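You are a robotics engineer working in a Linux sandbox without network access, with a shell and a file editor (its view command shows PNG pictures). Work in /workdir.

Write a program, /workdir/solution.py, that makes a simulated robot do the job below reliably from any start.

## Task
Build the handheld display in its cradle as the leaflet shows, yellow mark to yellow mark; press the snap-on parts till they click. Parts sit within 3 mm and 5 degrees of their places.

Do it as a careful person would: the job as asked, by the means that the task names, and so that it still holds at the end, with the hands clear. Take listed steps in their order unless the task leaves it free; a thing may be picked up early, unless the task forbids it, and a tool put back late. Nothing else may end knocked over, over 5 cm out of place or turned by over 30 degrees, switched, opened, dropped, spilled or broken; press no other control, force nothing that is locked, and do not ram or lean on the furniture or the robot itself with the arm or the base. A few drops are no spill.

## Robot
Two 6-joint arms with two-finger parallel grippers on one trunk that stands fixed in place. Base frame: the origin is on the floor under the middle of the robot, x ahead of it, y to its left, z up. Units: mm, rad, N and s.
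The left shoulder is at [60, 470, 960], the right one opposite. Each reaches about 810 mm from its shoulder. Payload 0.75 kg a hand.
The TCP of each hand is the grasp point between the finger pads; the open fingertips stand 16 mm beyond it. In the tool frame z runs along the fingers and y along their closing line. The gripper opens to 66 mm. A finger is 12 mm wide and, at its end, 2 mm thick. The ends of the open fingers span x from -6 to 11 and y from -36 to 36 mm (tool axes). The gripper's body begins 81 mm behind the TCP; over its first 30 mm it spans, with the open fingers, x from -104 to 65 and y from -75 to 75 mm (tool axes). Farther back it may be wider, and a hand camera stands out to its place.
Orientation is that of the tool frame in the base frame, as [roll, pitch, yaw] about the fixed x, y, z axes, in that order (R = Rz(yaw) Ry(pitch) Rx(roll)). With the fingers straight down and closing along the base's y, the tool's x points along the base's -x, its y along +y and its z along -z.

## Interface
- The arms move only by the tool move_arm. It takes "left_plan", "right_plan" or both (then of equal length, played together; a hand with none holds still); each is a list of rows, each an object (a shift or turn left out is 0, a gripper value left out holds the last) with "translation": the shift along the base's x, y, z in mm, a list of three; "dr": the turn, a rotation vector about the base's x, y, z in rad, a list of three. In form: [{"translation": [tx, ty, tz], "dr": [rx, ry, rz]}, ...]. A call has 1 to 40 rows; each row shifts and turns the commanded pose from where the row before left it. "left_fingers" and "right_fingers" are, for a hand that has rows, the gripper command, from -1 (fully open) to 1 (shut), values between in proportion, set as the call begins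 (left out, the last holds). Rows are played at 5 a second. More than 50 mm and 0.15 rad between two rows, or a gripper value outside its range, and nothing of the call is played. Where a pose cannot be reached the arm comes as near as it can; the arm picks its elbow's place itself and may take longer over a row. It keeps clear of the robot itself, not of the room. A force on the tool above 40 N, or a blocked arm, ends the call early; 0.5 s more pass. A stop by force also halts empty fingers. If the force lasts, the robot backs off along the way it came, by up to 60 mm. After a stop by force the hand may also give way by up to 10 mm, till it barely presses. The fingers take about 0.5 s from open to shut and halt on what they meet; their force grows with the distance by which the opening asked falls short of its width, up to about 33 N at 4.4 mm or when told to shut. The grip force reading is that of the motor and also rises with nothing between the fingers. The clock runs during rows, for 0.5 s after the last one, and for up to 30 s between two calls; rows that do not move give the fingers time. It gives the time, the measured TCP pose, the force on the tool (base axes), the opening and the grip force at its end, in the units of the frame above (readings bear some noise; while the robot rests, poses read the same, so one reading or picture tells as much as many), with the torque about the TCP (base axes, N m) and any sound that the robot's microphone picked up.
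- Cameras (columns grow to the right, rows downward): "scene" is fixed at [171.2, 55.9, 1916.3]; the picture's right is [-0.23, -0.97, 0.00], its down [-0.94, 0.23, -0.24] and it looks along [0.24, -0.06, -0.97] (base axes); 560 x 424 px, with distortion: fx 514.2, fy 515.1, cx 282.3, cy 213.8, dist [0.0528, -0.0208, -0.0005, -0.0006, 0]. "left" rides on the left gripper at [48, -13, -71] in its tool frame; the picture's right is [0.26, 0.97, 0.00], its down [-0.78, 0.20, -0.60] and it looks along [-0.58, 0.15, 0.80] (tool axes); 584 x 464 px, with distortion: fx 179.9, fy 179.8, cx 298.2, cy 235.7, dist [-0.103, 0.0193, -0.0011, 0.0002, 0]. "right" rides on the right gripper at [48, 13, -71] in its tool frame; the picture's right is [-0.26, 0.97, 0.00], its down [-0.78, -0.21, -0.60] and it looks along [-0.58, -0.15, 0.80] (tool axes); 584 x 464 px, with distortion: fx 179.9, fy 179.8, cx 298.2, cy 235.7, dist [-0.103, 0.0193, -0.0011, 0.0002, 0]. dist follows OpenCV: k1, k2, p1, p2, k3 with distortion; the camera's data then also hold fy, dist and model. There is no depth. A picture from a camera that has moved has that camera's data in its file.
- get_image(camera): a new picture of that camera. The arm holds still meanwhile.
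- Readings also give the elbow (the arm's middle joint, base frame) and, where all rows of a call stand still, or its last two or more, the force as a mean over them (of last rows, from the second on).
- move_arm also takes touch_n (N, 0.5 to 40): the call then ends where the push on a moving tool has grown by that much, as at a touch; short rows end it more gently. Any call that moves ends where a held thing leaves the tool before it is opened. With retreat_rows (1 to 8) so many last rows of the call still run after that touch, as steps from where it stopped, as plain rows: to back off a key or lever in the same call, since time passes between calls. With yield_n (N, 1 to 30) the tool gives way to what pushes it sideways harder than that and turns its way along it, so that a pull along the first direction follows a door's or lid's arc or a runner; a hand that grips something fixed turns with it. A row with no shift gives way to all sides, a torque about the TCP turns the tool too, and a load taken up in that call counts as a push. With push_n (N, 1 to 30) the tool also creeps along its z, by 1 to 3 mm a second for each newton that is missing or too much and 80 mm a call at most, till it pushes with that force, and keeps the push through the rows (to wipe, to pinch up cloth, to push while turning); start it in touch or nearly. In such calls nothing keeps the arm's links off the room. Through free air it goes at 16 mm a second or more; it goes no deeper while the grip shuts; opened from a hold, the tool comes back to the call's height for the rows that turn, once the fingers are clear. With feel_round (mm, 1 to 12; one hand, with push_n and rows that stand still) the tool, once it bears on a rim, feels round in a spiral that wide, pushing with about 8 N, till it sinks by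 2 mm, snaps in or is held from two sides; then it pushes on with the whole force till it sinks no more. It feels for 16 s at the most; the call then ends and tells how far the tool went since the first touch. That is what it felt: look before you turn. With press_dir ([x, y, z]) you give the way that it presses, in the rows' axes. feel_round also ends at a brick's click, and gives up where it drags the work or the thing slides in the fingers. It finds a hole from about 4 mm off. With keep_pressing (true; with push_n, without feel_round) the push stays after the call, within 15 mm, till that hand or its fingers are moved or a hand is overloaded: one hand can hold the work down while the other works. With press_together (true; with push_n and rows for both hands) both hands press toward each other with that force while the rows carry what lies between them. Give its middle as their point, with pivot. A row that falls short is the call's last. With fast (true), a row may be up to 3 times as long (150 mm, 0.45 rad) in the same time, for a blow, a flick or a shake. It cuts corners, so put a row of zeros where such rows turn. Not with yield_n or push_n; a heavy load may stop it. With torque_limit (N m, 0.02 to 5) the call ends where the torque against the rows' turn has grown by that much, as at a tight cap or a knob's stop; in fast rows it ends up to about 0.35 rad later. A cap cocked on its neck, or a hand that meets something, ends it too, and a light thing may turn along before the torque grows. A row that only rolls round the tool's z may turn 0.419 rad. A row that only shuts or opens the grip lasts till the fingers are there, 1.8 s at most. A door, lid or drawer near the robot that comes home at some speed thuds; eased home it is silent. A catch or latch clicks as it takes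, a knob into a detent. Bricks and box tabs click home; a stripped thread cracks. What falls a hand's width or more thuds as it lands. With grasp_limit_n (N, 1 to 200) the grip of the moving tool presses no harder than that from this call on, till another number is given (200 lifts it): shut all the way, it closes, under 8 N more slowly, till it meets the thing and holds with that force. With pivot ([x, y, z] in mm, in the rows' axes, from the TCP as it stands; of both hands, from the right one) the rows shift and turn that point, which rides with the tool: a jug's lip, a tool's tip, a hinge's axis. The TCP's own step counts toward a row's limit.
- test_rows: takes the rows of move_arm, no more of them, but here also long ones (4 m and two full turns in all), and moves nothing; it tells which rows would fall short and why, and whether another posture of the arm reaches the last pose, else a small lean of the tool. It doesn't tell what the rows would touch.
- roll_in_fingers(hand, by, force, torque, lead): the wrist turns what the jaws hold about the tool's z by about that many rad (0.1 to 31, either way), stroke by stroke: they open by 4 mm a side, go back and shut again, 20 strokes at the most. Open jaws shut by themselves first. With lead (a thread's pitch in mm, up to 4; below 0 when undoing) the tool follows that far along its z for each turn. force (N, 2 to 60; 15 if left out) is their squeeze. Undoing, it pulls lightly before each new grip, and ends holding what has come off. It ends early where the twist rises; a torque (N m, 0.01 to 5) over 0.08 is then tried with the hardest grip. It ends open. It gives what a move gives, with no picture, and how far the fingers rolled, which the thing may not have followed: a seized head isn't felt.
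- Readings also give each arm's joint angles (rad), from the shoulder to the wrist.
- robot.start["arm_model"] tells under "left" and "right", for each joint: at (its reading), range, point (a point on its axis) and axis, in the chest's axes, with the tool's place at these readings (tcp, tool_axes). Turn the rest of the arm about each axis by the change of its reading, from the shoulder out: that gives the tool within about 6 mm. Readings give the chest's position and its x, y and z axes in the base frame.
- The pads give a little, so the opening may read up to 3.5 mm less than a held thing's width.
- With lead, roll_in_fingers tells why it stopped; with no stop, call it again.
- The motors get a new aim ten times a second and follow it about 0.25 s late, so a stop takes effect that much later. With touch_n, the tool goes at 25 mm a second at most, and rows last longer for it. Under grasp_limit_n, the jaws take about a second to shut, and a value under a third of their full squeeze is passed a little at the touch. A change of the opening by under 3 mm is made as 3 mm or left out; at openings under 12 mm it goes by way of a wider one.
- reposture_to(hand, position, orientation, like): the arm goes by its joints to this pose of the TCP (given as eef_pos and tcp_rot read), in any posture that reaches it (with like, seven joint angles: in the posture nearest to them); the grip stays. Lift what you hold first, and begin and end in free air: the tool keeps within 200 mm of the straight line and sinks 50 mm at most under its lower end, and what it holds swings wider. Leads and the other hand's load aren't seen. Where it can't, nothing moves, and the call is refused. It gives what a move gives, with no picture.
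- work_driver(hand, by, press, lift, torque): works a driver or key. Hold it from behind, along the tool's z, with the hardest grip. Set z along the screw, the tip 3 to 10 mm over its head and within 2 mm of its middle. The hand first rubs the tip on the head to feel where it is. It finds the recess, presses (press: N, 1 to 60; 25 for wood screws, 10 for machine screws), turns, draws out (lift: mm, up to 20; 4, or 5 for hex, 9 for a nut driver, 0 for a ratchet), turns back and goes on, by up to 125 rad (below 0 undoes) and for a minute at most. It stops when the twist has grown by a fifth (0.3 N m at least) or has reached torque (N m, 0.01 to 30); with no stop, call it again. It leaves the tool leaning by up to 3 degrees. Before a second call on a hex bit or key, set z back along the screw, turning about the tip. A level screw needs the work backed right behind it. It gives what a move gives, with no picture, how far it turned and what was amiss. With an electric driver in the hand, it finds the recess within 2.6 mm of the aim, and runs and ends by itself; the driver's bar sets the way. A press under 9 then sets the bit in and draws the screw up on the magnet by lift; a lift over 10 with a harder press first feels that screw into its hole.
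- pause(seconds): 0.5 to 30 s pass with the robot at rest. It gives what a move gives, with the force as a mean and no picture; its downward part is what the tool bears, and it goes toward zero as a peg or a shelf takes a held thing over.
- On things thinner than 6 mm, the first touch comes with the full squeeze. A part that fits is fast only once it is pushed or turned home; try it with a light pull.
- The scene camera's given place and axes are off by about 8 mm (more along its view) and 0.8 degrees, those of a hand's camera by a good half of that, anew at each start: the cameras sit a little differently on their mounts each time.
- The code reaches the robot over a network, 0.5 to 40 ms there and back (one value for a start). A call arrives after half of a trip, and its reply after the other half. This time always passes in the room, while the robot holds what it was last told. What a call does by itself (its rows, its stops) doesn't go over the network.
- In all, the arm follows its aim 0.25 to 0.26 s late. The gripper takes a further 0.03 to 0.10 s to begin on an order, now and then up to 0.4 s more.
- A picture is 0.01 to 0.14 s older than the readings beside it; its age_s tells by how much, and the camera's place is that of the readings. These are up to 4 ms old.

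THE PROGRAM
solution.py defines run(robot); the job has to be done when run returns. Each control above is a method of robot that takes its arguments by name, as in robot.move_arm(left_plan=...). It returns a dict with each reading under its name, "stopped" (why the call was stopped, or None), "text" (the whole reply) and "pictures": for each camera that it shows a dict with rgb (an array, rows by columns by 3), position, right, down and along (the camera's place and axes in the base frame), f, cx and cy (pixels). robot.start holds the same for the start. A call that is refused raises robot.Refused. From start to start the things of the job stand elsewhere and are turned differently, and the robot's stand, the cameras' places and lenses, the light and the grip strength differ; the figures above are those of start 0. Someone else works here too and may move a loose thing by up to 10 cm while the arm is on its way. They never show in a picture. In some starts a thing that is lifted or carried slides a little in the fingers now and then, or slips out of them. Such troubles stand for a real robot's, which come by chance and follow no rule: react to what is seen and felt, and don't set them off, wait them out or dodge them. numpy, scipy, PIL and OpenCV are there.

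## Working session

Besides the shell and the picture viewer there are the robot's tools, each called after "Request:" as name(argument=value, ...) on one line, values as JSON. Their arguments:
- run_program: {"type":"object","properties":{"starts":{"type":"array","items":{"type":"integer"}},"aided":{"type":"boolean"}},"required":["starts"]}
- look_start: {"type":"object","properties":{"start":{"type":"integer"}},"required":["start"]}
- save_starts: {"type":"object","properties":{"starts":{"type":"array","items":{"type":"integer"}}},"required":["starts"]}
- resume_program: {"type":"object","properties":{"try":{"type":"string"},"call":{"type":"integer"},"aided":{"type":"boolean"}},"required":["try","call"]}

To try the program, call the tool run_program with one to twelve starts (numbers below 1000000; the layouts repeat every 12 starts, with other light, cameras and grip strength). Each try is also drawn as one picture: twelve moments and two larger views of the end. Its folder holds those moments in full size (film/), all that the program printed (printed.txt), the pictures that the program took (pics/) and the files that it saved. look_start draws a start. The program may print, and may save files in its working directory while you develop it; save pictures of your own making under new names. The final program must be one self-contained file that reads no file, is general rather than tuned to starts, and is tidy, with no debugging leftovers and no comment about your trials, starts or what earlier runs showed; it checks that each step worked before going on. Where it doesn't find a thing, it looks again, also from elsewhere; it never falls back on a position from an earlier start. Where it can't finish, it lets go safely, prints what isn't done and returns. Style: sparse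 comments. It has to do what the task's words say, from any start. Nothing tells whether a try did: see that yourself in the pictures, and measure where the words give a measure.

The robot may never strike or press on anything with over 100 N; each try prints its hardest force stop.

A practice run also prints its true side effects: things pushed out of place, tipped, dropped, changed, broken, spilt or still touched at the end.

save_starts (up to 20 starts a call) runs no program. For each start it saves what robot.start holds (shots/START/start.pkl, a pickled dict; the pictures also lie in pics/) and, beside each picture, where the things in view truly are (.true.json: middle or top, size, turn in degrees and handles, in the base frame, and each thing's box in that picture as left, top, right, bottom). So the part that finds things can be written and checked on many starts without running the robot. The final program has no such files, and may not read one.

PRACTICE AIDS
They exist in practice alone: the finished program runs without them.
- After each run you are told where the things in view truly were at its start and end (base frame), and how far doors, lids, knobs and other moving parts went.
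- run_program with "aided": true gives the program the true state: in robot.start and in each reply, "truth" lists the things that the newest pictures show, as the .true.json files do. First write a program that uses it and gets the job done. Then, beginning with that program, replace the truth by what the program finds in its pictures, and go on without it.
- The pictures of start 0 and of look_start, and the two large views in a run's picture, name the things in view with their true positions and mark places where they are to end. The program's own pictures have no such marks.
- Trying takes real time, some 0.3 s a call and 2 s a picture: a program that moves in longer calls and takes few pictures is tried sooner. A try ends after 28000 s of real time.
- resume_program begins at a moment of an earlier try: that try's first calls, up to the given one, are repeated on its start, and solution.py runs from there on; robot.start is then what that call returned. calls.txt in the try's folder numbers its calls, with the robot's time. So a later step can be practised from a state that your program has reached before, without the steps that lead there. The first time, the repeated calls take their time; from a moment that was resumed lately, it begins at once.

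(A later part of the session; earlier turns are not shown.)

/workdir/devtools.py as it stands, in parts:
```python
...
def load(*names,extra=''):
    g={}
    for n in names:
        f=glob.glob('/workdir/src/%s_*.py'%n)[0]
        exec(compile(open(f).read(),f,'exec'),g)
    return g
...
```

```bash
cd /workdir; cat src/d_vision.py devtools.py lib.py devlog.py kin.py
```

```text
# ---------------------------------------------------------------- fitting models to pictures

class View:
    """A picture, its lens and the best known pose of its camera."""
    lenses = {}

    def __init__(self, picture, T=None):
        self.rgb = np.asarray(picture["rgb"], np.float32)
        self.f = np.array([picture["f"], picture.get("fy", picture["f"])])
        self.c = np.array([picture["cx"], picture["cy"]])
        self.dist = np.array(picture.get("dist", [0] * 5), float)
        self.size = np.array(self.rgb.shape[1::-1])
        axes = np.array([picture["right"], picture["down"], picture["along"]], float).T
        self.T = pose(picture["position"], Rotation.from_matrix(axes).as_matrix()) if T is None else T
        self.hidden = np.zeros(self.rgb.shape[:2], np.uint8)
        self.blurred = {}

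    def pixels(self, q):
        z = np.maximum(q[..., 2], 0.2 * norm(q[..., :2]) + 1e-6)
        x, y = q[..., 0] / z, q[..., 1] / z
        k1, k2, p1, p2, k3 = self.dist
        r = x * x + y * y
        gain = 1 + r * (k1 + r * (k2 + r * k3))
        return np.stack([x * gain + 2 * p1 * x * y + p2 * (r + 2 * x * x),
                         y * gain + 2 * p2 * x * y + p1 * (r + 2 * y * y)], -1) * self.f + self.c

    def project(self, pts):
        return self.pixels(apply(inv(self.T), pts))

    def rays(self, uv):
        key = (*self.f, *self.c, *self.dist)
        if key not in self.lenses:
            grid = np.stack(np.meshgrid(*map(np.arange, self.size)), -1).reshape(-1, 1, 2).astype(np.float32)
            K = np.array([[self.f[0], 0, self.c[0]], [0, self.f[1], self.c[1]], [0, 0, 1]])
            xy = cv2.undistortPointsIter(grid, K, self.dist, None, None, (cv2.TERM_CRITERIA_COUNT, 30, 0))
            self.lenses[key] = xy.reshape(*self.size[::-1], 2)
        xy = lookup(self.lenses[key], uv).astype(float)
        d = np.concatenate([xy, np.ones_like(xy[..., :1])], -1) @ self.T[:3, :3].T
        return d / norm(d)[..., None]

    def shows(self, uv, margin=3):
        inside = ((uv > margin) & (uv < self.size - 1 - margin)).all(-1)
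        return inside & (lookup(self.hidden, uv, cv2.INTER_NEAREST) == 0)

    def image(self, scale):
        if scale not in self.blurred:
            self.blurred[scale] = cv2.GaussianBlur(self.rgb, (0, 0), 0.6 * scale) if scale > 1 else self.rgb
        return self.blurred[scale]


def lookup(image, uv, mode=cv2.INTER_LINEAR):
    pts = np.asarray(uv, np.float32).reshape(-1, 2)
    padded = np.vstack([pts, np.zeros((1024 - len(pts) % 1024, 2), np.float32)]).reshape(-1, 1024, 2)
    out = cv2.remap(image, padded, None, mode, borderMode=cv2.BORDER_REPLICATE)
    return out.reshape(-1, *image.shape[2:])[:len(pts)].reshape(*np.shape(uv)[:-1], *image.shape[2:])


class Edges:
    """The visible edge points of the bodies in `group`, each with the colour profile expected across it."""
    TAPS = np.arange(-3.25, 3.3, 0.5)

    def __init__(self, view, group, others=(), scale=1, most=900):
        self.view, self.scale, eye = view, scale, view.T[:3, 3]
        parts = []
        for index, (shape, T) in enumerate(group):
            sight = shape.pts - apply(inv(T), eye)
            k = np.flatnonzero(shape.sharp | ((shape.n0 * sight).sum(1) * (shape.n1 * sight).sum(1) < 0))
            parts.append(np.c_[apply(T, shape.pts[k]), shape.along[k] @ T[:3, :3].T, np.full(len(k), index), k])
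        parts = np.vstack(parts)
        parts = parts[view.shows(view.project(parts[:, :3]), 4 * scale)]
        scene = [*group, *others]
        sight = parts[:, :3] - eye
        parts = parts[cast(scene, eye, sight / norm(sight)[:, None])[0] > norm(sight) - 0.7]
        uv = view.project(parts[:, :3])
        tangent = (view.project(parts[:, :3] + 0.01 * parts[:, 3:6]) - uv) * 100
        length = norm(tangent) + 1e-6
        spacing = max(2.0 * scale, length.sum() / most)
        keep = np.diff(np.cumsum(np.minimum(length / spacing, 1)) // 1, prepend=0) > 0
        parts, uv, tangent = parts[keep], uv[keep], (tangent / length[:, None])[keep]
        normal = tangent[:, ::-1] * [1, -1]

        taps = uv[:, None] + normal[:, None] * self.TAPS[:, None] * scale
        depth, colour, owner = cast(scene, eye, view.rays(taps).reshape(-1, 3))
        depth, owner = depth.reshape(-1, 14), owner.reshape(-1, 14)
        far = norm(parts[:, :3] - eye)[:, None]
        own = ((owner == parts[:, 6:7]) & (np.abs(depth - far) < 0.03 * scale * far))[:, 6:8].any(1)
        covered = ((owner >= len(group)) & (depth < far - 1)).any(1) | ~view.shows(taps, 0).all(1)
        colour = colour.reshape(-1, 14, 3)
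        step = norm(colour[:, 7] - colour[:, 6])
        slope = gaussian_filter1d(np.diff(colour, axis=1), 1.7, axis=1, mode="constant")
        k = own & ~covered & (step > 8)
        self.pts, self.source = parts[k, :3], parts[k, 6:].astype(int)
        self.uv, self.normal, self.tangent, self.slope = uv[k], normal[k], tangent[k], slope[k]
        self.contrast = np.sqrt((self.slope ** 2).sum((1, 2)))
        self.weight = self.contrast / (self.contrast + 6)

    def response(self, reach):
        """How well each profile matches the picture at shifts of half a scaled pixel, within +-reach steps."""
        along = np.arange(-reach - 6.5, reach + 7) * 0.5 * self.scale
        line = self.uv[:, None] + self.normal[:, None] * along[:, None]
        image = self.view.image(self.scale)
        seen = sum(lookup(image, line + self.tangent[:, None] * k * self.scale) for k in (-0.8, 0, 0.8)) / 3
        seen = sliding_window_view(np.diff(seen, axis=1), 13, axis=1)
        window = np.exp(-0.5 * (np.arange(-6, 7) / 4.0) ** 2).astype(np.float32)
        match = np.einsum("nscw,nwc->ns", seen, (self.slope * window[:, None]).astype(np.float32))
        energy = np.einsum("nscw,w->ns", seen * seen, window)
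        expected = np.sqrt(np.einsum("nwc,w->n", self.slope ** 2, window))[:, None]
        match = match / expected / np.sqrt(energy + 4 + (0.2 * expected) ** 2)
        return np.where(self.view.shows(line[:, 6:-7], 0), match, 0)

    def jacobian(self, frame):
        """Pixels across each edge for a small twist of the group in `frame`."""
        local = apply(inv(frame), self.pts)
        steps = np.diag([0.01] * 3 + [1e-4] * 3)
        return np.stack([((self.view.project(apply(frame @ twist(d), local)) - self.uv) * self.normal).sum(1) / d.sum()
                         for d in steps], 1)


def peaks(table, centre, width):
    """Per row: place (in steps from the middle) and height of the best peak near `centre`."""
    reach = table.shape[1] // 2
    steps = np.arange(-reach, reach + 1)
    is_peak = np.zeros(table.shape, bool)
    is_peak[:, 1:-1] = (table[:, 1:-1] >= table[:, :-2]) & (table[:, 1:-1] > table[:, 2:])
    best = np.where(is_peak, table * np.exp(-0.5 * ((steps - centre[:, None]) / width) ** 2), 0).argmax(1)
    best, rows = np.clip(best, 1, 2 * reach - 1), np.arange(len(table))
    a, b, c = table[rows, best - 1], table[rows, best], table[rows, best + 1]
    return (best - reach + np.clip(0.5 * (a - c) / np.minimum(a - 2 * b + c, -1e-6), -1, 1),
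            np.where(is_peak[rows, best], np.maximum(b, 0), 0))


def search(table, J, weight, spread, rng):
    """The twist within the prior `spread` that puts most edges on a response."""
    reach, rows = table.shape[1] // 2, np.arange(len(table))
    gain = np.pad(np.maximum(table, 0) ** 2 * weight[:, None], ((0, 0), (1, 1))) / weight.sum()
    gain, J = gaussian_filter1d(gain, 1.0, axis=1), (J @ spread).astype(np.float32)
    best = np.zeros((1, 6))
    for width in (1.1, 0.45, 0.2, 0.08):
        trial = np.vstack([best, best[rng.integers(len(best), size=1200)] + width * rng.standard_normal((1200, 6))])
        index = np.clip(np.rint(trial.astype(np.float32) @ J.T).astype(int) + reach + 1, 0, 2 * reach + 2)
        best = trial[np.argsort(0.004 * (trial ** 2).sum(1) - gain[rows, index].sum(1))[:12]]
    return spread @ best[0]


class Fit:
    """Moves `group` as one body till its edges lie on the picture's.

    `spread` (6 sigmas, or a 6 x 6 root of a covariance) is the prior for a twist in `frame`.
    """

    def __init__(self, view, group, frame, spread, others=(), scales=(2, 1, 1)):
        spread = np.diag(spread) if np.ndim(spread) == 1 else np.asarray(spread)
        prior = np.linalg.inv(spread @ spread.T + np.diag([1e-6] * 3 + [1e-10] * 3))
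        self.frame, self.score, self.count, self.info = frame, 0.0, 0, np.zeros((6, 6))
        rng = np.random.default_rng(0)
        for stage, scale in enumerate(scales):
            move = self.frame @ inv(frame)
            edges = Edges(view, [(s, move @ T) for s, T in group], others, scale, 350 if scale > 1 else 800)
            self.count = len(edges.pts)
            if self.count < 5:
                self.score, self.info = 0.0, np.zeros((6, 6))
                break
            J = edges.jacobian(self.frame) * 2 / scale
            reach = int(np.clip(2.6 * norm(J @ spread).max(), 8, 40)) if stage == 0 else 8
            table = edges.response(reach)
            d = search(table, J, edges.weight, spread, rng) if stage == 0 else np.zeros(6)
            so_far = untwist(inv(frame) @ self.frame)
            trust = min(1.0, 60 / self.count)
            for width in (3.0, 2.5, 2.0, 1.5, 1.5):
                at, height = peaks(table, J @ d, 1.5 * width)
                w = edges.weight * height ** 2 / (1 + ((at - J @ d) / width) ** 2) ** 2
                self.info = (J.T * w) @ J * trust
                d = np.linalg.solve(self.info + prior, (J.T * w) @ at * trust - prior @ so_far)
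            self.frame = self.frame @ twist(d)
            self.edges, self.miss, self.used = edges, (at - J @ d) * scale / 2, w
            self.agree = height * np.exp(-0.5 * (self.miss / (0.9 * scale)) ** 2)
            self.score = float(self.agree @ edges.weight / edges.weight.sum())
        self.move = self.frame @ inv(frame)
        self.sigma = np.sqrt(np.diag(np.linalg.inv(self.info + prior)))


from lib import *
import os
def load(*names,extra=''):
    g={}
    for n in names:
        f=glob.glob('/workdir/src/%s_*.py'%n)[0]
        exec(compile(open(f).read(),f,'exec'),g)
    return g
def overlay(view,fits,s=3,box=None,gamma=0.8,pad=25):
    pts=[(f.edges.view.project(f.edges.pts) if 0 else f.edges.uv,f.edges.normal,f.miss,f.agree) for f in fits if f.count>=5]
    A=np.vstack([p[0] for p in pts]) if pts else np.array([[0,0],[583,463]])
    if box is None: box=(*np.maximum(A.min(0)-pad,0).astype(int),*np.minimum(A.max(0)+pad,view.size).astype(int))
    im=crop(view.rgb.astype(np.uint8),*box,s,gamma,0).copy()
    for uv,n,m,a in pts:
        for u,nn,mm,aa in zip(uv,n,m,a):
            p=((u-box[:2]+.5)*s-.5)
            cv2.circle(im,tuple((p*8).astype(int).tolist()),8,(0,255,0) if aa>.5 else (255,255,0) if aa>.25 else (255,0,255),-1,cv2.LINE_AA,3)
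    return im
def render(G,view,scene,box=(0,0,584,464),s=1):
    xs=box[0]+(np.arange(int((box[2]-box[0])*s))+.5)/s-.5; ys=box[1]+(np.arange(int((box[3]-box[1])*s))+.5)/s-.5
    uv=np.stack(np.meshgrid(xs,ys),-1)
    d,c,o=G['cast'](scene,view.T[:3,3],view.rays(uv).reshape(-1,3))
    return c.reshape(len(ys),len(xs),3).clip(0,255).astype(np.uint8)
def rectify(G,view,T,z,x0,x1,y0,y1,s=6,gamma=0.8,grid=10):
    xs=np.arange(x0,x1,1/s);ys=np.arange(y1,y0,-1/s)
    X,Y=np.meshgrid(xs,ys);P=G['apply'](T,np.stack([X,Y,np.full(X.shape,z)],-1))
    uv=view.project(P).astype(np.float32)
    im=cv2.remap(view.rgb,uv,None,cv2.INTER_CUBIC).clip(0,255)
    im=(255*(im/255)**gamma).astype(np.uint8)
    for x in range(int(np.ceil(x0/grid))*grid,int(x1)+1,grid):
        for y in range(int(np.ceil(y0/grid))*grid,int(y1)+1,grid): cv2.circle(im,(int(round((x-x0)*s)),int(round((y1-y)*s))),1,(255,0,255),-1)
        cv2.putText(im,str(x),(int((x-x0)*s)-8,10),0,.35,(255,255,0))
    for y in range(int(np.ceil(y0/grid))*grid,int(y1)+1,grid): cv2.putText(im,str(y),(0,int((y1-y)*s)+4),0,.35,(255,255,0))
    return im
def dimfit(G,build,D,free,obs,iters=4,prior=1.5,first=(4,2,1,1),verbose=True):
    """obs: dicts with view, frame, spread, key, arg; build(D,arg)->[(shape,T in frame)]; obs with equal key share frame"""
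    D=dict(D);D0=dict(D);inv=G['inv']
    for o in obs: o.setdefault('frame0',o['frame'].copy())
    for it in range(iters):
        cache={}
        def B(name,arg):
            k=(name,repr(arg))
            if k not in cache: cache[k]=build(D if name is None else dict(D,**{name:D[name]+1e-3}),arg)
            return cache[k]
        acc={}
        for o in obs:
            arg=o.get('arg');grp=B(None,arg)
            fresh='fit' not in o
            f=G['Fit'](o['view'],[(s,o['frame']@T) for s,T in grp],o['frame'],o['spread'] if fresh else np.minimum(o['spread'],[1,1,1,.01,.01,.01]),o.get('others',()),first if fresh else (1,1))
            o['fit']=f
            if f.count<10 or f.score<o.get('min',0.25): continue
            o['frame']=f.frame
            e=f.edges;J=e.jacobian(f.frame);Jp=np.zeros((len(J),len(free)))
            def px(g):
                P=np.zeros((len(J),3))
                for i,(s,T) in enumerate(g):
                    k=e.source[:,0]==i
                    if len(s.pts)!=len(grp[i][0].pts): return None
                    P[k]=G['apply'](f.frame@T,s.pts[e.source[k,1]])
                return (o['view'].project(P)*e.normal).sum(1)
            p0=px(grp)
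            for j,n in enumerate(free):
                p=px(B(n,arg))
                if p is not None and np.abs(p-p0).max()<0.1: Jp[:,j]=(p-p0)/1e-3
            A=np.c_[J,Jp];w=f.used*0.5
            r=f.miss+J@G['untwist'](inv(o['frame0'])@f.frame)
            a=acc.setdefault(o.get('key',id(o)),[np.diag(np.r_[1/np.array(o['spread'])**2,np.zeros(len(free))]),0])
            a[0]=a[0]+(A.T*w)@A;a[1]=a[1]+(A.T*w)@r
        H=np.eye(len(free))/prior**2;b=np.array([D0[n]-D[n] for n in free])/prior**2
        for Hk,bk in acc.values():
            S=Hk[6:,:6]@np.linalg.inv(Hk[:6,:6]);H=H+Hk[6:,6:]-S@Hk[:6,6:];b=b+bk[6:]-S@bk[:6]
        d=np.linalg.solve(H,b) if free else [];sd=np.sqrt(np.diag(np.linalg.inv(H))) if free else []
        for n,x in zip(free,d): D[n]+=float(np.clip(x,-1.5,1.5))
        if verbose and it in(0,iters-1): print('scores',' '.join('%.2f'%o['fit'].score for o in obs))
    print(', '.join('%s=%.2f(%.2f)'%(n,D[n],s) for n,s in zip(free,sd)))
    return D
import numpy as np, cv2, json, pickle
from scipy.spatial.transform import Rotation as Rot
def loadcam(p):
    d=json.load(open(p.replace('.png','.json')))
    d['rgb']=cv2.imread(p)[:,:,::-1].copy()
    return d
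def KD(c):
    return np.array([[c['f'],0,c['cx']],[0,c['fy'],c['cy']],[0,0,1.]]),np.array(c['dist'],float)
def camR(c):
    return np.array([c['right'],c['down'],c['along']],float).T
def ray(c,uv):
    K,D=KD(c)
    p=cv2.undistortPointsIter(np.array(uv,float).reshape(-1,1,2),K,D,None,None,(cv2.TERM_CRITERIA_COUNT,50,0)).reshape(-1,2)
    return np.c_[p,np.ones(len(p))]@camR(c).T
def onz(c,uv,z):
    r=ray(c,uv);o=np.array(c['position'])
    return o+r*((z-o[2])/r[:,2])[:,None]
def proj(c,P):
    K,D=KD(c)
    q=(np.array(P,float).reshape(-1,3)-np.array(c['position']))@camR(c)
    return cv2.projectPoints(q,np.zeros(3),np.zeros(3),K,D)[0].reshape(-1,2)
import glob
def rundir(n):
    return sorted(glob.glob('/workdir/runs/%03d_*'%n))[0] if isinstance(n,int) else n
def loadlog(n):
    out=[]
    with open(rundir(n)+'/log.pkl','rb') as f:
        while True:
            try: out.append(pickle.load(f))
            except Exception: break
    return out
def Rm(rpy): return Rot.from_euler('xyz',rpy).as_matrix()
def sheet(ims,cols,path,scale=1):
    ims=[cv2.resize(i,None,fx=scale,fy=scale,interpolation=cv2.INTER_CUBIC) if scale!=1 else i for i in ims]
    h=max(i.shape[0] for i in ims);w=max(i.shape[1] for i in ims)
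    rows=(len(ims)+cols-1)//cols
    o=np.zeros((rows*h,cols*w,3),np.uint8)
    for k,i in enumerate(ims): o[k//cols*h:k//cols*h+i.shape[0],k%cols*w:k%cols*w+i.shape[1]]=i
    cv2.imwrite(path,o[:,:,::-1])
def plot(panels,path,W=1500,H=170):
    cols=[(0,0,200),(200,0,0),(0,140,0),(0,140,200),(160,0,160),(90,90,90)]
    out=[]
    for P in panels:
        im=np.full((H,W,3),255,np.uint8)
        P=[np.array(s,float) for s in P]; P=[np.c_[np.arange(len(s)),s] if s.ndim==1 else s for s in P]
        A=np.vstack(P);lo=np.nanmin(A,0);hi=np.nanmax(A,0)+1e-9
        f=lambda s:np.c_[50+(s[:,0]-lo[0])/(hi[0]-lo[0])*(W-60),H-8-(s[:,1]-lo[1])/(hi[1]-lo[1])*(H-16)]
        st=10**np.floor(np.log10((hi[1]-lo[1])/2.0));st*= 1 if (hi[1]-lo[1])/st<8 else 2 if (hi[1]-lo[1])/st<14 else 5
        for v in np.arange(np.ceil(lo[1]/st)*st,hi[1],st):
            y=int(f(np.array([[0,v]]))[0,1]);cv2.line(im,(50,y),(W,y),(220,220,220));cv2.putText(im,'%g'%round(v,4),(2,y+4),0,0.4,(0,0,0))
        for s,c in zip(P,cols):
            q=f(s).astype(np.int32);cv2.polylines(im,[q],False,c,1,cv2.LINE_AA)
            for x in q: cv2.circle(im,tuple(map(int,x)),1,c,-1)
        im[-1]=0;out.append(im)
    cv2.imwrite(path,np.vstack(out))
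def pics(n):
    out=[];last=None
    for i,name,tag,a,r in loadlog(n):
        if 'left_eef_pos' in r: last=r
        if name=='get_image':
            h=a['camera'];p=dict(r['pictures'][h]);p.update(n=i,tag=tag,hand=h,read=last);out.append(p)
    return out
def crop(im,x0,y0,x1,y1,s=3,gamma=1.0,grid=20):
    c=im[y0:y1,x0:x1]
    c=(255*(c/255.)**gamma).astype(np.uint8)
    c=cv2.resize(c,None,fx=s,fy=s,interpolation=cv2.INTER_CUBIC)
    if grid:
        for x in range(-(-x0//grid)*grid,x1,grid):
            X=int((x-x0+.5)*s);cv2.line(c,(X,0),(X,6),(255,255,0));cv2.putText(c,str(x),(X-10,17),0,.35,(255,255,0))
        for y in range(-(-y0//grid)*grid,y1,grid):
            Y=int((y-y0+.5)*s);cv2.line(c,(0,Y),(6,Y),(255,255,0));cv2.putText(c,str(y),(8,Y+4),0,.35,(255,255,0))
    return c
import pickle as _pk
class Log:
    def __init__(s,robot):
        s.r=robot; s.start=robot.start; s.Refused=robot.Refused; s.f=open('log.pkl','wb'); s.n=0; s.tag=''
        s.put('start',{},robot.start)
    def put(s,name,k,r):
        _pk.dump((s.n,name,s.tag,k,r),s.f); s.f.flush(); s.n+=1
    def __getattr__(s,name):
        def call(**k):
            r=getattr(s.r,name)(**k); s.put(name,k,r); return r
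        return call
import numpy as np
from scipy.spatial.transform import Rotation as Rot
IDX=[0,1,3,4,5,6]
class Kin:
    def __init__(s,start,h):
        m=start['arm_model'][h]
        o=np.array(start['chest position']); 
        s.at=np.array(m['at'])[IDX]; s.pt=np.array(m['point'])[IDX]+np.array([0,0,960.]); ax=np.array(m['axis'])[IDX]
        s.ax=ax/np.linalg.norm(ax,axis=1)[:,None]
        s.tcp=np.array(m['tcp'])+np.array([0,0,960.]); s.R=Rot.from_matrix(np.array(m['tool_axes']).T).as_matrix()
        s.rng=np.array(m['range'])[IDX]
    def fk(s,q,jac=False):
        R=np.eye(3);t=np.zeros(3);A=[];P=[]
        for i in range(6):
            A.append(R@s.ax[i]);P.append(R@s.pt[i]+t)
            r=Rot.from_rotvec(s.ax[i]*(q[i]-s.at[i])).as_matrix()
            t=R@(s.pt[i]-r@s.pt[i])+t;R=R@r
        p=R@s.tcp+t
        if jac: return p,R@s.R,np.array([np.r_[np.cross(a,p-c),a] for a,c in zip(A,P)]).T
        return p,R@s.R
    def ik(s,p,R,q):
        q=np.array(q,float)
        for _ in range(30):
            p1,R1,J=s.fk(q,True)
            e=np.r_[p-p1,Rot.from_matrix(R@R1.T).as_rotvec()]
            d=np.linalg.solve(J,e); q+=d*min(1,0.3/np.abs(d).max()) if np.abs(d).max()>0 else 0
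            if np.abs(d).max()<1e-7:break
        return q
```

```bash
cd /workdir; cat m_cover.py m_shell.py m_rest.py mdl.py fing2.py
```

```text
from mdl import *
def build(D,arg=None):
    holes=[slab(disc(D['kd'],D['kx'],y),22-D['top']-1,30) for y in(-D['ky'],0,D['ky'])]+[slab(disc(D['nd'],D['nx']),22-D['top']-1,30),slab(rect(D['wl'],D['ww'],D['wx']),22-D['top']-1,30)]
    return [(Shape([slab(rect(150,D['W']),0,D['H'],(240,165,70),cuts=holes+[slab(rect(145,53),-1,D['H']-D['top'],(90,60,30))])]),I4)]
D=dict(W=58,H=22,top=2.5,kd=9.6,kx=27,ky=16,nd=11.6,nx=54,wl=54,ww=35,wx=-20)
V=views(8)
T=flat(505,-204,740,-89*DEG)
idx=(7,8,9,10,14,15,16,17,21,22,23,24)
obs=mkobs(V,idx,build(D),T)
D=dimfit(G,build,D,list(D),obs,4,prior=3,first=(2,1,1))
show(obs,'tmp/a.png',4,420)
C={}
for i,o in zip(idx,obs): o['view'].T=T@inv(o['frame'])@o['view'].T;C[i]=o['view'].T
pickle.dump(C,open('tmp/cams_cover.pkl','wb'))
S=flat(411,-209,740,-76*DEG)
sheet([rectify(G,V[i],S,z,-85,85,-35,35,4.5) for i in (7,8,14,15,21) for z in (2,12)],2,'tmp/b.png')
from mdl import *
def build(D,arg=None):
    g=(105,113,122);dk=(70,76,85)
    L,W,H,fl=D['L'],D['W'],D['H'],D['fl']
    body=slab(rect(L,W,corner=4),D['z0'],H,g,cuts=[slab(rect(L-2*D['t'],W-2*D['t'],corner=1.5),fl,40,g)])
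    ring=slab(disc(D['ro'],D['rx']),fl,D['rh'],(95,105,115),cuts=[slab(disc(D['ri'],D['rx']),fl-1,40,dk)])
    red=slab(rect(D['mw'],D['ml'],D['mx']),fl,fl+.1,(240,70,70))
    yel=slab(rect(D['yw'],D['yl'],D['yx']),D['y0'],D['yz'],(230,200,50))
    posts=[Solid(loft((disc(D['pd'],x,y),fl),(disc(D['pd'],x,y),D['pz']),(disc(D['pt'],x,y),D['ph'])),(105,90,25)) for x in(D['px1'],D['px2']) for y in(D['py'],-D['py'])]
    ribs=[slab(rect(D['bt'],D['bl'],x),fl,D['bh'],g) for x in(D['bx1'],D['bx2'])]+[slab(rect(D['sl'],D['bt'],x,y),fl,D['bh'],g) for x in(D['sx1'],D['sx2']) for y in(D['sy'],-D['sy'])]
    lips=[slab(rect(D['lt'],D['el'],s*D['ex']),fl,D['lh'],dk) for s in(-1,1)]+[slab(rect(D['ll'],D['lt'],s*D['lx'],t*D['ly']),fl,D['lh'],dk) for s in(-1,1) for t in(-1,1)]
    return [(Shape([body,ring,red,yel]+posts+ribs+lips),I4)]
D=dict(L=150,W=58,H=12,z0=1,t=2.5,fl=3,ro=35,ri=29.5,rx=31,rh=6,mw=6,ml=24,mx=3,yw=3,yl=24,yx=74,y0=8,yz=12.5,pd=5,pz=21,pt=3,ph=24,px1=61,px2=-61,py=15,
 bt=1.6,bl=18,bx1=7.5,bx2=-46.5,bh=6,sl=10,sx1=0.5,sx2=-39.5,sy=19,lt=1.6,el=44,ex=71,lh=15,ll=23,lx=58,ly=25)
V=views(8)
T=flat(411,-209,740,-76*DEG)
C=pickle.load(open('tmp/cams_cover.pkl','rb'))
for i in C: V[i].T=C[i]
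for i in (0,1): V[i].T=V[i].T@inv(twist(np.r_[1,1,2,-1/57,-1/57,5/57]))
obs=mkobs(V,(0,1),build(D),T)+mkobs(V,(7,8,14,15,21,22),build(D),T,sp=(1.5,1.5,1.5,.006,.006,.006),scales=(2,1,1))
D=dimfit(G,build,D,[k for k in D if k not in('L','ph')],obs,10,prior=3,first=(1,1))
show(obs,'tmp/a.png',3)
pickle.dump((D,[(o['view'].pic['n'],inv(o['frame'])@o['view'].T) for o in obs]),open('tmp/shell.pkl','wb'))
for o in obs: print(untwist(inv(T)@o['frame'])*[1,1,1,57,57,57])
from mdl import *
V=views8()
WH=(245,245,240)
def roof(l,w,x,y,z0,z1,z2,c,along):
    return Solid(loft((rect(l,w,x,y) if along=='x' else rect(w,l,x,y),z0),(rect(l,w,x,y) if along=='x' else rect(w,l,x,y),z1),(rect(l,.2,x,y) if along=='x' else rect(.2,l,x,y),z2)),c)
def cradle(D,arg=None):
    H=D['H']
    s=[slab(rect(D['L'],D['W']),0,H,(180,190,195)),slab(rect(D['yw'],D['yl'],D['yx']),H,H+.2,(235,200,45))]
    s+=[roof(D['el'],D['t'],k*D['ex'],0,H,D['h1'],D['h2'],WH,'y') for k in(-1,1)]
    s+=[roof(D['sl'],D['t'],k*D['sx'],j*D['sy'],H,D['h1'],D['h2'],WH,'x') for k in(-1,1) for j in(-1,1)]
    s+=[slab(disc(D['sd'],k*D['cx'],j*D['cy']),H,H+.3,(110,115,120)) for k in(-1,1) for j in(-1,1)]
    return [(Shape(s),I4)]
def board(D,arg=None):
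    H=D['H']
    s=[slab(rect(D['L'],D['W']),0,H,(50,160,90),cuts=[slab(disc(D['hd'],k*D['hx'],j*D['hy']),-1,5) for k in(-1,1) for j in(-1,1)])]
    s+=[roof(D['el'],D['t'],x,0,H,D['h1'],D['h2'],WH,'y') for x in(D['e1'],D['e2'])]
    s+=[roof(D['sl'],D['t'],x,j*D['sy'],H,D['h1'],D['h2'],WH,'x') for x in(D['s1'],D['s2']) for j in(-1,1)]
    s+=[slab(rect(D['cw'],D['cw'],D['cx']),H,H+.1,(75,75,80))]
    for j in(-1,0,1):
        y=j*D['ky'];s+=[slab(rect(D['kb'],D['kb'],D['kx'],y),H,D['kh'],(190,195,195)),slab(disc(D['kd'],D['kx'],y),D['kh'],D['k1'],(45,45,48)),slab(disc(D['ke'],D['kx'],y),D['k1'],D['k2'],WH)]
    s+=[slab(rect(D['nl'],D['nw'],D['nx']),H,D['nh'],(180,185,185)),slab(disc(D['nd'],D['nx']),D['nh'],D['n1'],(110,140,130)),slab(disc(D['ne'],D['nx']),D['n1'],D['n2'],(150,160,160))]
    return [(Shape(s),I4)]
def frame(D,arg=None):
    body=slab(rect(D['L'],D['W']),D['z0'],D['H'],WH,cuts=[slab(rect(D['il'],D['iw']),D['fl'],20)]+[slab(rect(D['nl'],20,0,j*(10+D['ny'])),-1,20) for j in(-1,1)])
    return [(Shape([body]),I4)]
def bezel(D,arg=None):
    return [(Shape([slab(rect(D['L'],D['W']),D['z0'],D['H'],(135,150,155),cuts=[slab(rect(D['wl'],D['ww']),-1,9),slab(rect(70,48),-1,D['H']-D['t'])])]),I4)]
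def screen(D,arg=None):
    return [(Shape([slab(rect(58,40),0,2,(25,28,32)),slab(rect(D['fw'],D['fl'],D['fx']),2,2.2,(215,160,50))]),I4)]
def battery(D,arg=None):
    return [(Shape([slab(rect(D['L']-D['r'],D['W'],-D['r']/2),0,D['H'],(60,120,230)),slab(rect(D['r'],D['W'],D['L']/2-D['r']/2),0,D['H'],(235,75,70))]),I4)]
def speaker(D,arg=None):
    return [(Shape([slab(disc(D['d']),D['z0'],10,(170,180,185)),slab(disc(D['i']),10,10.1,(60,62,66))]),I4)]
def spacer(D,arg=None):
    return [(Shape([slab(disc(D['d']),0,D['H'],WH,cuts=[slab(disc(D['i']),-1,20,(120,120,120))])],1.5),I4)]
def cap(D,arg=None):
    return [(Shape([slab(disc(D['d']),0,D['H'],arg)],1.5),I4)]
MAT=[(Shape([slab(rect(500,500),0,5,(70,70,74))]),flat(550,290,740))]
TRAY=[(Shape([slab(rect(300,90),0,6,(65,65,70))]),flat(637,-304,740,-90*DEG))]
def go(name,build,D,T,idx,others=(),fix=(),arg=None,sp=(2,2,1,.003,.003,.02),it=8,share=False):
    print('---',name)
    obs=[dict(view=V[i],frame=T.copy(),spread=np.array(sp),others=others,arg=arg) for i in idx]
    D=dimfit(G,build,D,[k for k in D if k not in fix],obs,it,prior=2,first=(2,1,1))
    print('pose',np.median([untwist(inv(T)@o['frame'])*[1,1,1,57,57,57] for o in obs],0),np.std([untwist(inv(T)@o['frame'])*[1,1,1,57,57,57] for o in obs],0))
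    show(obs,'tmp/%s.png'%name,4,420);return D
A=sys.argv[1:]
if 'cradle' in A: go('cradle',cradle,dict(L=196,W=104,H=8,yw=10,yl=40,yx=90,el=44,t=7,ex=80,h1=12,h2=17,sl=28,sx=57,sy=33.5,sd=8,cx=91,cy=45),flat(500.5,-10,740,-90*DEG),(3,10,17,24,38,53,7,15))
if 'board' in A: go('board',board,dict(L=137,W=46,H=1.6,hd=5.8,hx=60,hy=15,el=17,t=2.5,e1=-50,e2=10,h1=3,h2=5,sl=12,s1=-40.5,s2=0,sy=17.3,cw=14,cx=-30,ky=16,kx=27,kb=8,kh=5,kd=6.5,k1=19,ke=5,k2=27,nl=14,nw=12,nx=54,nh=9,nd=8,n1=19,ne=6,n2=29),flat(474,340,757,-86*DEG),(33,34,39,40,41,44,45,48,49),MAT)
if 'frame' in A: go('frame',frame,dict(L=68,W=46,z0=3,H=12,il=60,iw=41.5,fl=5,nl=22,ny=16),flat(479,196,757,-88*DEG),(35,36,39,40,41,46,47,50),MAT)
if 'bezel' in A:
    ped=[(Shape([slab(rect(60,38),0,12,(240,170,190))]),flat(646,296,745,-88*DEG))]
    go('bezel',bezel,dict(L=72,W=50,z0=0,H=5,wl=54,ww=35,t=1),flat(646,296,753,-88*DEG),(43,44,45,52,39,35,36),MAT+ped,sp=(4,4,1,.003,.003,.04))
if 'screen' in A: go('screen',screen,dict(fw=4.5,fl=28,fx=-26.7),flat(564,201,757,-85*DEG),(36,42,47,51,44,50),MAT)
if 'battery' in A: go('battery',battery,dict(L=50,W=34,H=10,r=6),flat(383,-391,740,-115*DEG),(5,12,19,26,7))
if 'speaker' in A: go('speaker',speaker,dict(d=28,i=24,z0=9),flat(518,-354,740),(4,11,18,25,0),fix=['z0'])
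if 'spacer' in A: go('spacer',spacer,dict(d=12,i=5.8,H=13),flat(612,-330,746),(6,13,20,27),TRAY)
if 'cap' in A: go('cap',cap,dict(d=13,H=12),flat(662,-330,746),(6,13,20,27),TRAY,arg=(60,190,100))
if 'knob' in A: go('knob',cap,dict(d=21,H=15),flat(662,-382,746),(6,13,20,27),TRAY,arg=(35,37,42))
from devtools import *
import time,sys
G=load('a','b','d');G.update(BENCH_Z=740,BENCH=(45,135,125));globals().update({k:v for k,v in G.items() if not k.startswith('__')})
np.set_printoptions(precision=2,suppress=True,linewidth=200)
def adj(T):
    R,p=T[:3,:3],T[:3,3];P=np.array([[0,-p[2],p[1]],[p[2],0,-p[0]],[-p[1],p[0],0]])
    return np.block([[R,P@R],[np.zeros((3,3)),R]])
_m={}
def views(n):
    P=pics(n);out=[]
    for p in P:
        h=p['hand']
        if (n,h) not in _m:
            A=np.array([q['rgb'] for q in P if q['hand']==h and q['read'][h+'_gripper_width']>64]).astype(np.int16)
            ch=(A.max(3)-A.min(3))
            m=(np.percentile(ch,85,axis=0)<28)&(np.percentile(A.max(3),85,axis=0)<150);m[:170]=0
            _m[n,h]=cv2.dilate(m.astype(np.uint8),np.ones((5,5),np.uint8))
        v=View(p);v.hidden=_m[n,h];v.pic=p;out.append(v)
    return out
def locate(v,group,T,others=(),sp=(7,7,7,.04,.04,.04),scales=(4,2,1,1)):
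    best=None
    S=adj(inv(T)@v.T)@np.diag(sp)
    rng=np.random.default_rng(1)
    for k in range(6):
        T0=T@twist(S@rng.standard_normal(6)*(0.7 if k else 0))
        f=Fit(v,[(s,T0@L) for s,L in group],T0,S,others,scales)
        if best is None or f.score>best.score: best=f
        if f.score>.6: break
    return best
def mkobs(V,idx,group,T,**k):
    obs=[]
    for i in idx:
        v=V[i];f=locate(v,group,T,**k)
        v.T=T@inv(f.frame)@v.T
        print(i,'%.2f'%f.score,untwist(inv(v.T)@View(v.pic).T)*[1,1,1,57,57,57])
        obs.append(dict(view=v,frame=T.copy(),spread=np.array([4,4,4,.04,.04,.04])))
    return obs
def show(obs,path,cols=3,W=560,gamma=.7,grp=None):
    ims=[]
    for o in obs:
        f=o['fit'];im=overlay(o['view'],[f],1,pad=12);s=min(W/im.shape[1],W/im.shape[0])
        ims.append(overlay(o['view'],[f],s,gamma=gamma,pad=12))
    sheet(ims,cols,path)
I4=np.eye(4)
def views8():
    V=views(8)
    for i,T in pickle.load(open('tmp/cams8.pkl','rb')).items(): V[i].T=T
    return V
from devtools import *
import time
G=load('a','b','d');G.update(BENCH_Z=-1e5,BENCH=(40,130,120));globals().update({k:v for k,v in G.items() if not k.startswith('__')})
np.set_printoptions(precision=2,suppress=True,linewidth=200)
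def build(D,w):
    def finger(s):
        y=lambda z:D['y0']+(16-z)*D['sl']/50
        o=lambda z:D['t0']+(16-z)*D['so']/50
        P=lambda x,z:[(x,s*y(z),z),(x,s*o(z),z)]
        c=(15,15,15)
        wedge=Solid(P(D['xf'],16)+P(D['xb'],16)+P(D['cx'],-40)+P(14,-50)+P(D['bx'],-50),c)
        bul=Solid([(x,s*yy,z) for x,z in disc(2*D['ur'],D['ux'],D['uz']) for yy in(6.5,D['uy']+(D['uz']-z)*D['us']/10)],c)
        heel=Solid([(x,s*yy,z) for x,z in [(D['bx'],-50),(D['hx'],-54.5),(-27,D['hz']),(-21,-58.8),(14,-58.8),(14,-50)] for yy in(6.5,25)],c,edges=False)
        base=Solid([(x,s*yy,z) for x in(-22,14) for yy in(6.7,26) for z in(-55,-85)],c,edges=False)
        return Shape([wedge,bul,heel,base],1.5)
    return [(finger(s),pose((0,s*w/2,0))) for s in(-1,1)]
D=dict(y0=0,sl=4.8,t0=1.5,so=19,xf=4.3,xb=-6,cx=15,bx=-29.8,ux=14.5,uz=-50.5,ur=8.6,uy=24.5,us=1.0,hx=-29.6,hz=-57)
def mount(h):
    s=1 if h=='right' else -1
    return pose((48.3,13*s,-71.1),Rot.from_matrix(np.array([[-.2565*s,.9665,0],[-.775,-.206*s,-.597],[-.577,-.153*s,.802]]).T).as_matrix())
obs=[]
def add(p,h,w,key):
    F=pose((0,0,0),np.diag([1.,-1,-1]))
    v=View(p,F@mount(h)); v.hidden[385:]=1
    obs.append(dict(view=v,frame=F,spread=np.array([3.5,3.5,3.5,.005,.005,.005]),key=key,arg=w))
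P=pics(8)
for i in range(28,33): add(P[i],'right',P[i]['read']['right_gripper_width'],'a')
for h in('left','right'):
    Q=[p for p in pics(5) if p['hand']==h]; add(dict(Q[0],rgb=np.mean([p['rgb'] for p in Q],0)),h,66,h)
for i in range(0,32):
    d=pickle.load(open(f'shots/{i}/start.pkl','rb'))
    for h in('left','right'): add(d['pictures'][h],h,66,(i,h))
t=time.time()
D=dimfit(G,build,D,[k for k in D if k not in('xf','hx','hz')],obs,5,prior=3,first=(4,2,1));print(time.time()-t)
M=np.array([untwist(inv(o['frame0'])@o['frame']) for o in obs[7:]])
print(M[::2].mean(0),M[1::2].mean(0),M.std(0),np.abs(M).max(0))
sheet([overlay(o['view'],[o['fit']],1.5,(0,150,584,400),.5) for o in obs[1:4:2]+obs[5:7]+sorted(obs,key=lambda o:o['fit'].score)[:2]],2,'tmp/a.png')
```

```bash
cd /workdir; cat exp4.py exp5.py armfit.py calib8.py; ls runs runs/*009* shots/0 | head -80; python3 -c "
import pickle
s=pickle.load(open('shots/0/start.pkl','rb'))
print(s.keys()); print(s['arm_model']); print(s['text'][:3000]); print({k:v for k,v in s['pictures']['left'].items() if k!='rgb'})"
```

```text
def Rm(rpy): return Rot.from_euler('xyz',rpy).as_matrix()
DOWN=np.diag([-1.,1,-1])
def toolR(az,tilt):
    return Rot.from_euler('z',az+180,degrees=True).as_matrix()@Rot.from_euler('y',tilt,degrees=True).as_matrix()@DOWN
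def run(robot):
    robot=Log(robot)
    S={'r':robot.start}
    K={h:Kin(robot.start,h) for h in('left','right')}
    def pose(h): return np.array(S['r'][h+'_eef_pos']),Rm(S['r'][h+'_tcp_rot'])
    C={}
    def rep(h,p,R):
        S['r']=robot.reposture_to(hand=h,position=list(map(float,p)),orientation=Rot.from_matrix(R).as_euler('xyz').tolist()); C[h]=(np.array(p,float),R)
    def goto(h,p,R,hold=0,**k):
        p0,R0=C[h]
        d=np.array(p)-p0; w=Rot.from_matrix(R@R0.T).as_rotvec()
        n=int(max(np.linalg.norm(d)/40,np.linalg.norm(w)/0.14))+1
        r=robot.move_arm(**{h+'_plan':[{'translation':(d/n).tolist(),'dr':(w/n).tolist()}]*n+[{}]*hold},**k)
        S['r']=r; C[h]=(np.array(p,float),R)
        if 'reach' in r['text'] or r['stopped']: print(h,p,'REACH',r['stopped']); C[h]=pose(h)
        return r
    def look(h,tag,x,y,z,az,tilt,ztip,off=25):
        R=toolR(az,tilt)
        s=-1 if h=='left' else 1
        cam=R@np.array([48,13*s,-71]); tip=R@np.array([2,0,16])
        pz=ztip-tip[2]
        a=np.radians(36-off); d=R@np.array([-np.sin(a),-.15*s,np.cos(a)])
        c=np.array([x,y,z])-d*(z-(pz+cam[2]))/d[2]
        p=c-cam
        w=p-R[:,2]*200-np.array([60,-470*s,960])
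        q=K[h].ik(p,R,np.array(S['r'][h+'_joint angles'])[IDX])
        if np.linalg.norm(w)>598 or abs(q[5])>3 or q[1]>1.2: print('skip',tag,az,tilt); return
        p0,R0=C[h]
        if p0[2]<p[2]+45: goto(h,[p0[0],p0[1],p[2]+60],R0)
        goto(h,p+[0,0,55],R)
        goto(h,p+[0,0,6],R,hold=1)
        robot.tag=tag
        robot.get_image(camera=h)
    rep('left',[300,350,950],toolR(-150,0))
    rep('right',[400,-300,950],toolR(180,0))
    for az,tilt in ((-120,-12),(180,-12),(110,0),(75,22)):
        goto('right',[420,-300,880],toolR(az,tilt))
        look('right','shell',422,-255,750,az,tilt,778)
        look('right','shell',400,-165,750,az,tilt,778)
        look('right','cover',543,-265,762,az,tilt,778)
        look('right','cradle',500,-70,750,az,tilt,778)
        look('right','speaker',518,-354,750,az,tilt,775)
        look('right','battery',383,-391,750,az,tilt,775)
        look('right','small',635,-356,755,az,tilt,775)
    goto('right',[420,-300,900],toolR(75,22))
    for g in (-0.5,0,0.5,1,-1):
        robot.move_arm(right_plan=[{}]*2,right_fingers=g); robot.tag='fingers'; robot.get_image(camera='right')
    goto('right',[350,-500,950],toolR(120,0))
    for az,tilt in ((120,-12),(180,-12),(-110,0),(-75,22)):
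        goto('left',[420,300,900],toolR(az,tilt))
        look('left','board',477,300,765,az,tilt,800)
        look('left','board',472,375,760,az,tilt,800)
        look('left','frame',479,196,765,az,tilt,795)
        look('left','screen',564,201,760,az,tilt,785)
        look('left','bezel',646,296,758,az,tilt,780)
        look('left','cradle',500,40,750,az,tilt,785)
    goto('left',[420,300,900],toolR(-75,22))
    goto('left',[380,400,950],toolR(-150,0))
def Rm(rpy): return Rot.from_euler('xyz',rpy).as_matrix()
DOWN=np.diag([-1.,1,-1])
def toolR(az,tilt):
    return Rot.from_euler('z',az+180,degrees=True).as_matrix()@Rot.from_euler('y',tilt,degrees=True).as_matrix()@DOWN
def run(robot):
    robot=Log(robot)
    h='right'
    robot.move_arm(left_plan=[{'translation':[0,30,0]}]*8)
    p=np.array([490,-50,900.]);R=toolR(90,25)
    r=robot.reposture_to(hand=h,position=p.tolist(),orientation=Rot.from_matrix(R).as_euler('xyz').tolist())
    def seq(tag,n,rows,**k):
        robot.tag=tag
        for i in range(n): robot.move_arm(right_plan=[{'translation':list(t)} for t in rows],**k)
    seq('down',1,[(0,0,-10)]*3)
    seq('zero',20,[(0,0,0)])
    seq('tiny',25,[(0,0,-.02)])
    seq('0.2',25,[(0,0,-.2)])
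    seq('1',25,[(0,0,-1)])
    seq('up',1,[(0,0,20)]*4);seq('down',1,[(0,0,-10)]*4)
    seq('1hold',20,[(0,0,-1)]+[(0,0,0)]*4)
    seq('slow',15,[(0,0,-.2)]*5)
    seq('up',1,[(0,0,20)]*4);seq('down',1,[(0,0,-10)]*4)
    seq('touch',20,[(0,0,-1)],touch_n=20)
    seq('fast',15,[(0,0,-1)],fast=True)
    robot.tag='pause'
    for i in range(10): robot.pause(seconds=1)
from mdl import *
from kin import *
def mount(h):
    s=1 if h=='right' else -1
    return pose((48.3,13*s,-71.1),Rot.from_matrix(np.array([[-.2565*s,.9665,0],[-.775,-.206*s,-.597],[-.577,-.153*s,.802]]).T).as_matrix())
def joints(K,p):
    h=p['hand'];r=p['read'];Tt=View(p).T@inv(mount(h))
    return K.ik(Tt[:3,3],Tt[:3,:3],np.array(r[h+'_joint angles'])[IDX])
def torques(K,q):
    p,R,J=K.fk(q,True);out=np.zeros(6)
    Rr=np.eye(3);t=np.zeros(3);P=[]
    for i in range(6):
        P.append(Rr@K.pt[i]+t)
        r=Rot.from_rotvec(K.ax[i]*(q[i]-K.at[i])).as_matrix();t=Rr@(K.pt[i]-r@K.pt[i])+t;Rr=Rr@r
    M=[(1,.8,P[1]*.3+P[2]*.7),(2,.32,P[2]*.65+P[4]*.35),(3,.4,P[2]*.15+P[4]*.85),(4,.12,P[4]+R[:,2]*45),(5,.6,p-R[:,2]*100+R[:,0]*12)]
    for k,m,c in M:
        for i in range(k+1): out[i]+=np.cross(c-P[i],[0,0,-9.81*m])@J[3:,i]/1000
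    return out
if __name__=='__main__':
    V=views(8);st=loadlog(8)[0][4];K=Kin(st,'right')
    C=pickle.load(open('tmp/cams_cover.pkl','rb'))
    Q={i:joints(K,V[i].pic) for i in C};TQ={i:torques(K,Q[i]) for i in C}
    for i in C: print(i,Q[i],TQ[i])
    def model(x,i):
        p,R=K.fk(Q[i]+x[:6]+x[6:12]*TQ[i]+x[24:30]*np.tanh(TQ[i]/.03))
        return twist(x[18:24])@pose(p,R)@mount('right')@twist(x[12:18])
    for name,s in dict(off=[.04]*6+[1e-9]*6+[4]*3+[.008]*3+[1e-9]*12,flex=[.04]*6+[.01,.01,.01,.03,.03,.03]+[4]*3+[.008]*3+[1e-9]*12,
       flexb=[.04]*6+[.01,.01,.01,.03,.03,.03]+[4]*3+[.008]*3+[1e-9]*6+[.01]*6,all=[.04]*6+[.01,.01,.01,.03,.03,.03]+[4]*3+[.008]*3+[3,3,3,.01,.01,.01]+[.01]*6).items():
        s=np.array(s)
        res=lambda x:np.array([untwist(inv(model(x*s,i))@C[i])*[1,1,1,200,200,200] for i in C])
        r=least_squares(lambda x:np.r_[res(x).ravel()/.4,x],np.zeros(30))
        print(name,np.sqrt((res(r.x)**2).mean(0)));x=r.x*s;print(' off',x[:6]*57.3,'flex',x[6:12]*57.3,'mount',x[12:15],x[15:18]*57.3,'base',x[18:21],x[21:24]*57.3,'bl',x[24:]*57.3)
    print(res(r.x))
from armfit import *
V=views(8);st=loadlog(8)[0][4]
def calib(h,C):
    K=Kin(st,h);Q={i:joints(K,v.pic) for i,v in enumerate(V) if v.pic['hand']==h};TQ={i:torques(K,Q[i]) for i in Q}
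    def model(x,i):
        p,R=K.fk(Q[i]+x[:6]+x[6:12]*TQ[i]+x[24:30]*np.tanh(TQ[i]/.03))
        return twist(x[18:24])@pose(p,R)@mount(h)@twist(x[12:18])
    s=np.array([.04]*6+[.01,.01,.01,.03,.03,.03]+[4]*3+[.008]*3+[3,3,3,.01,.01,.01]+[.01]*6)
    res=lambda x:np.array([untwist(inv(model(x*s,i))@C[i])*[1,1,1,200,200,200] for i in C])
    r=least_squares(lambda x:np.r_[res(x).ravel()/.4,x],np.zeros(30),loss='soft_l1',f_scale=1.5);x=r.x*s
    print(h,np.median(np.abs(res(r.x)),0));print(' off',x[:6]*57.3,'flex',x[6:12]*57.3,'mount',x[12:15],x[15:18]*57.3,'base',x[18:21],x[21:24]*57.3,'bl',x[24:]*57.3)
    return {i:model(x,i) for i in Q}
if __name__=='__main__':
    C=pickle.load(open('tmp/cams_cover.pkl','rb'));del C[23]
    out=calib('right',C)
    grp=[(Shape([slab(rect(58,40),0,3,(190,230,245))]),flat(558,385,757,-91*DEG)),(Shape([slab(rect(58,40),0,1,(250,250,250))]),flat(561,293,757,-88*DEG)),
     (Shape([slab(rect(137,46),0,1.6,(40,150,70))]),flat(474,340,757,-86*DEG)),(Shape([slab(rect(68,46),0,12,(250,250,250))]),flat(479,196,757,-88*DEG))]
    oth=[(Shape([slab(rect(500,500),0,3,(70,70,74))]),flat(550,290,740))]
    T=flat(520,310,757);grp=[(s,inv(T)@L) for s,L in grp]
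    idx=(33,34,35,36,39,40,41,42,44,45,46,47,48,49,50,51)
    obs=mkobs(V,idx,grp,T,others=oth,scales=(6,3,2,1,1))
    C={}
    for i,o in zip(idx,obs):
        o['fit']=Fit(o['view'],[(s,T@L) for s,L in grp],T,[1,1,1,.01,.01,.01],oth,(1,))
        if o['fit'].score>.4:C[i]=o['view'].T
    show(obs,'tmp/a.png',4,420)
    out.update(calib('left',C));pickle.dump(out,open('tmp/cams8.pkl','wb'))
runs:
002_start1
003_start0
004_start0
005_start0
007_start4
008_start4
009_start4
009_start5

runs/009_start4:
calls.txt
film
film.png
log.pkl
pics
printed.txt
solution.py

runs/009_start5:
calls.txt
film
film.png
log.pkl
pics
printed.txt
solution.py

shots/0:
pics
start.pkl
dict_keys(['stopped', 'text', 'clock', 'left_eef_pos', 'left_tcp_rot', 'left_contact_force', 'left_ft_torque', 'left_gripper_width', 'left_grip_force', 'left_joint angles', 'left_elbow', 'right_eef_pos', 'right_tcp_rot', 'right_contact_force', 'right_ft_torque', 'right_gripper_width', 'right_grip_force', 'right_joint angles', 'right_elbow', 'chest position', 'chest axes', 'pictures', 'arm_model'])
{'left': {'at': [0.93358, 0.43267, 0.0, 1.06483, 0.00122, 1.65824, 0.93253], 'range': [[-3.05433, 3.05433], [-1.81514, 1.22173], [0.0, 0.0], [0.03491, 3.10669], [-3.05433, 3.05433], [-1.8326, 2.19911], [-3.05433, 3.05433]], 'point': [[60.0, 470.0, -48.1], [60.0, 470.0, 0.0], [60.0, 470.0, 0.0], [167.0, 325.4, 247.4], [285.7, 165.1, 262.0], [345.0, 85.0, 269.3], [344.0, 86.1, 164.6]], 'axis': [[0.0, 0.0, -1.0], [0.8038, 0.595, 0.0], [0.0, 0.0, 0.0], [0.8038, 0.595, 0.0], [-0.5934, 0.8016, -0.0732], [0.8038, 0.5949, -0.0012], [0.0095, -0.0107, 0.9999]], 'slides': [False, False, False, False, False, False, False], 'tcp': [343.2, 87.1, 69.6], 'tool_axes': [[-1.0, 0.0004, 0.0087], [0.0005, 0.9999, 0.0107], [-0.0087, 0.0107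, -0.9999]]}, 'right': {'at': [-0.84334, 0.04381, 0.0, 1.47777, -0.00209, 1.65667, -0.84352], 'range': [[-3.05433, 3.05433], [-1.81514, 1.22173], [0.0, 0.0], [0.03491, 3.10669], [-3.05433, 3.05433], [-1.8326, 2.19911], [-3.05433, 3.05433]], 'point': [[60.0, -470.0, -48.0], [60.0, -470.0, 0.0], [60.0, -470.0, 0.0], [108.3, -524.3, 297.1], [241.1, -673.5, 306.9], [307.6, -748.1, 311.8], [304.8, -745.3, 207.2]], 'axis': [[0.0, 0.0, 1.0], [0.7469, 0.665, 0.0], [0.0, 0.0, 0.0], [0.7469, 0.665, 0.0], [0.6642, -0.746, 0.0491], [0.7469, 0.6649, -0.002], [-0.0259, 0.026, -0.9993]], 'slides': [False, False, False, False, False, False, False], 'tcp': [302.5, -742.9, 112.2], 'tool_axes': [[-0.9997, 0.0005, 0.0251], [0.0011, 0.9997, 0.026], [-0.0251, 0.026, -0.9993]]}}
clock: 0.0
left_eef_pos: [343.3, 87.1, 1029.7]
left_tcp_rot: [3.131, -0.009, -3.142]
left_contact_force: [0.3, 0.5, -0.1]
left_ft_torque: [0.03, 0.01, -0.01]
left_gripper_width: 66.0
left_grip_force: 0.1
left_joint angles: [0.934, 0.433, 0.0, 1.065, 0.002, 1.658, 0.932]
left_elbow: [167.0, 324.7, 1207.0]
right_eef_pos: [302.4, -742.8, 1072.4]
right_tcp_rot: [3.115, -0.025, -3.141]
right_contact_force: [0.5, 0.3, 0.1]
right_ft_torque: [0.02, 0.01, -0.01]
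right_gripper_width: 66.0
right_grip_force: 0.0
right_joint angles: [-0.843, 0.044, 0.0, 1.478, -0.002, 1.656, -0.843]
right_elbow: [108.0, -524.0, 1257.1]
chest position: [-0.2, -0.1, 960.1]
chest axes: [[1.0, 0.0, 0.0], [0.0, 1.0, 0.0], [0.0, 0.0, 1.0]]
{'position': array([ 295.2,   73.5, 1101.2]), 'right': array([-0.2554,  0.9667,  0.0116]), 'down': array([0.7804, 0.1991, 0.5927]), 'along': array([ 0.5707,  0.1605, -0.8053]), 'f': 179.9, 'cx': 298.2, 'cy': 235.7, 'fy': 179.8, 'dist': array([-0.103 ,  0.0193, -0.0011,  0.0002,  0.    ]), 'model': 'radial', 'age_s': 0.027}
```

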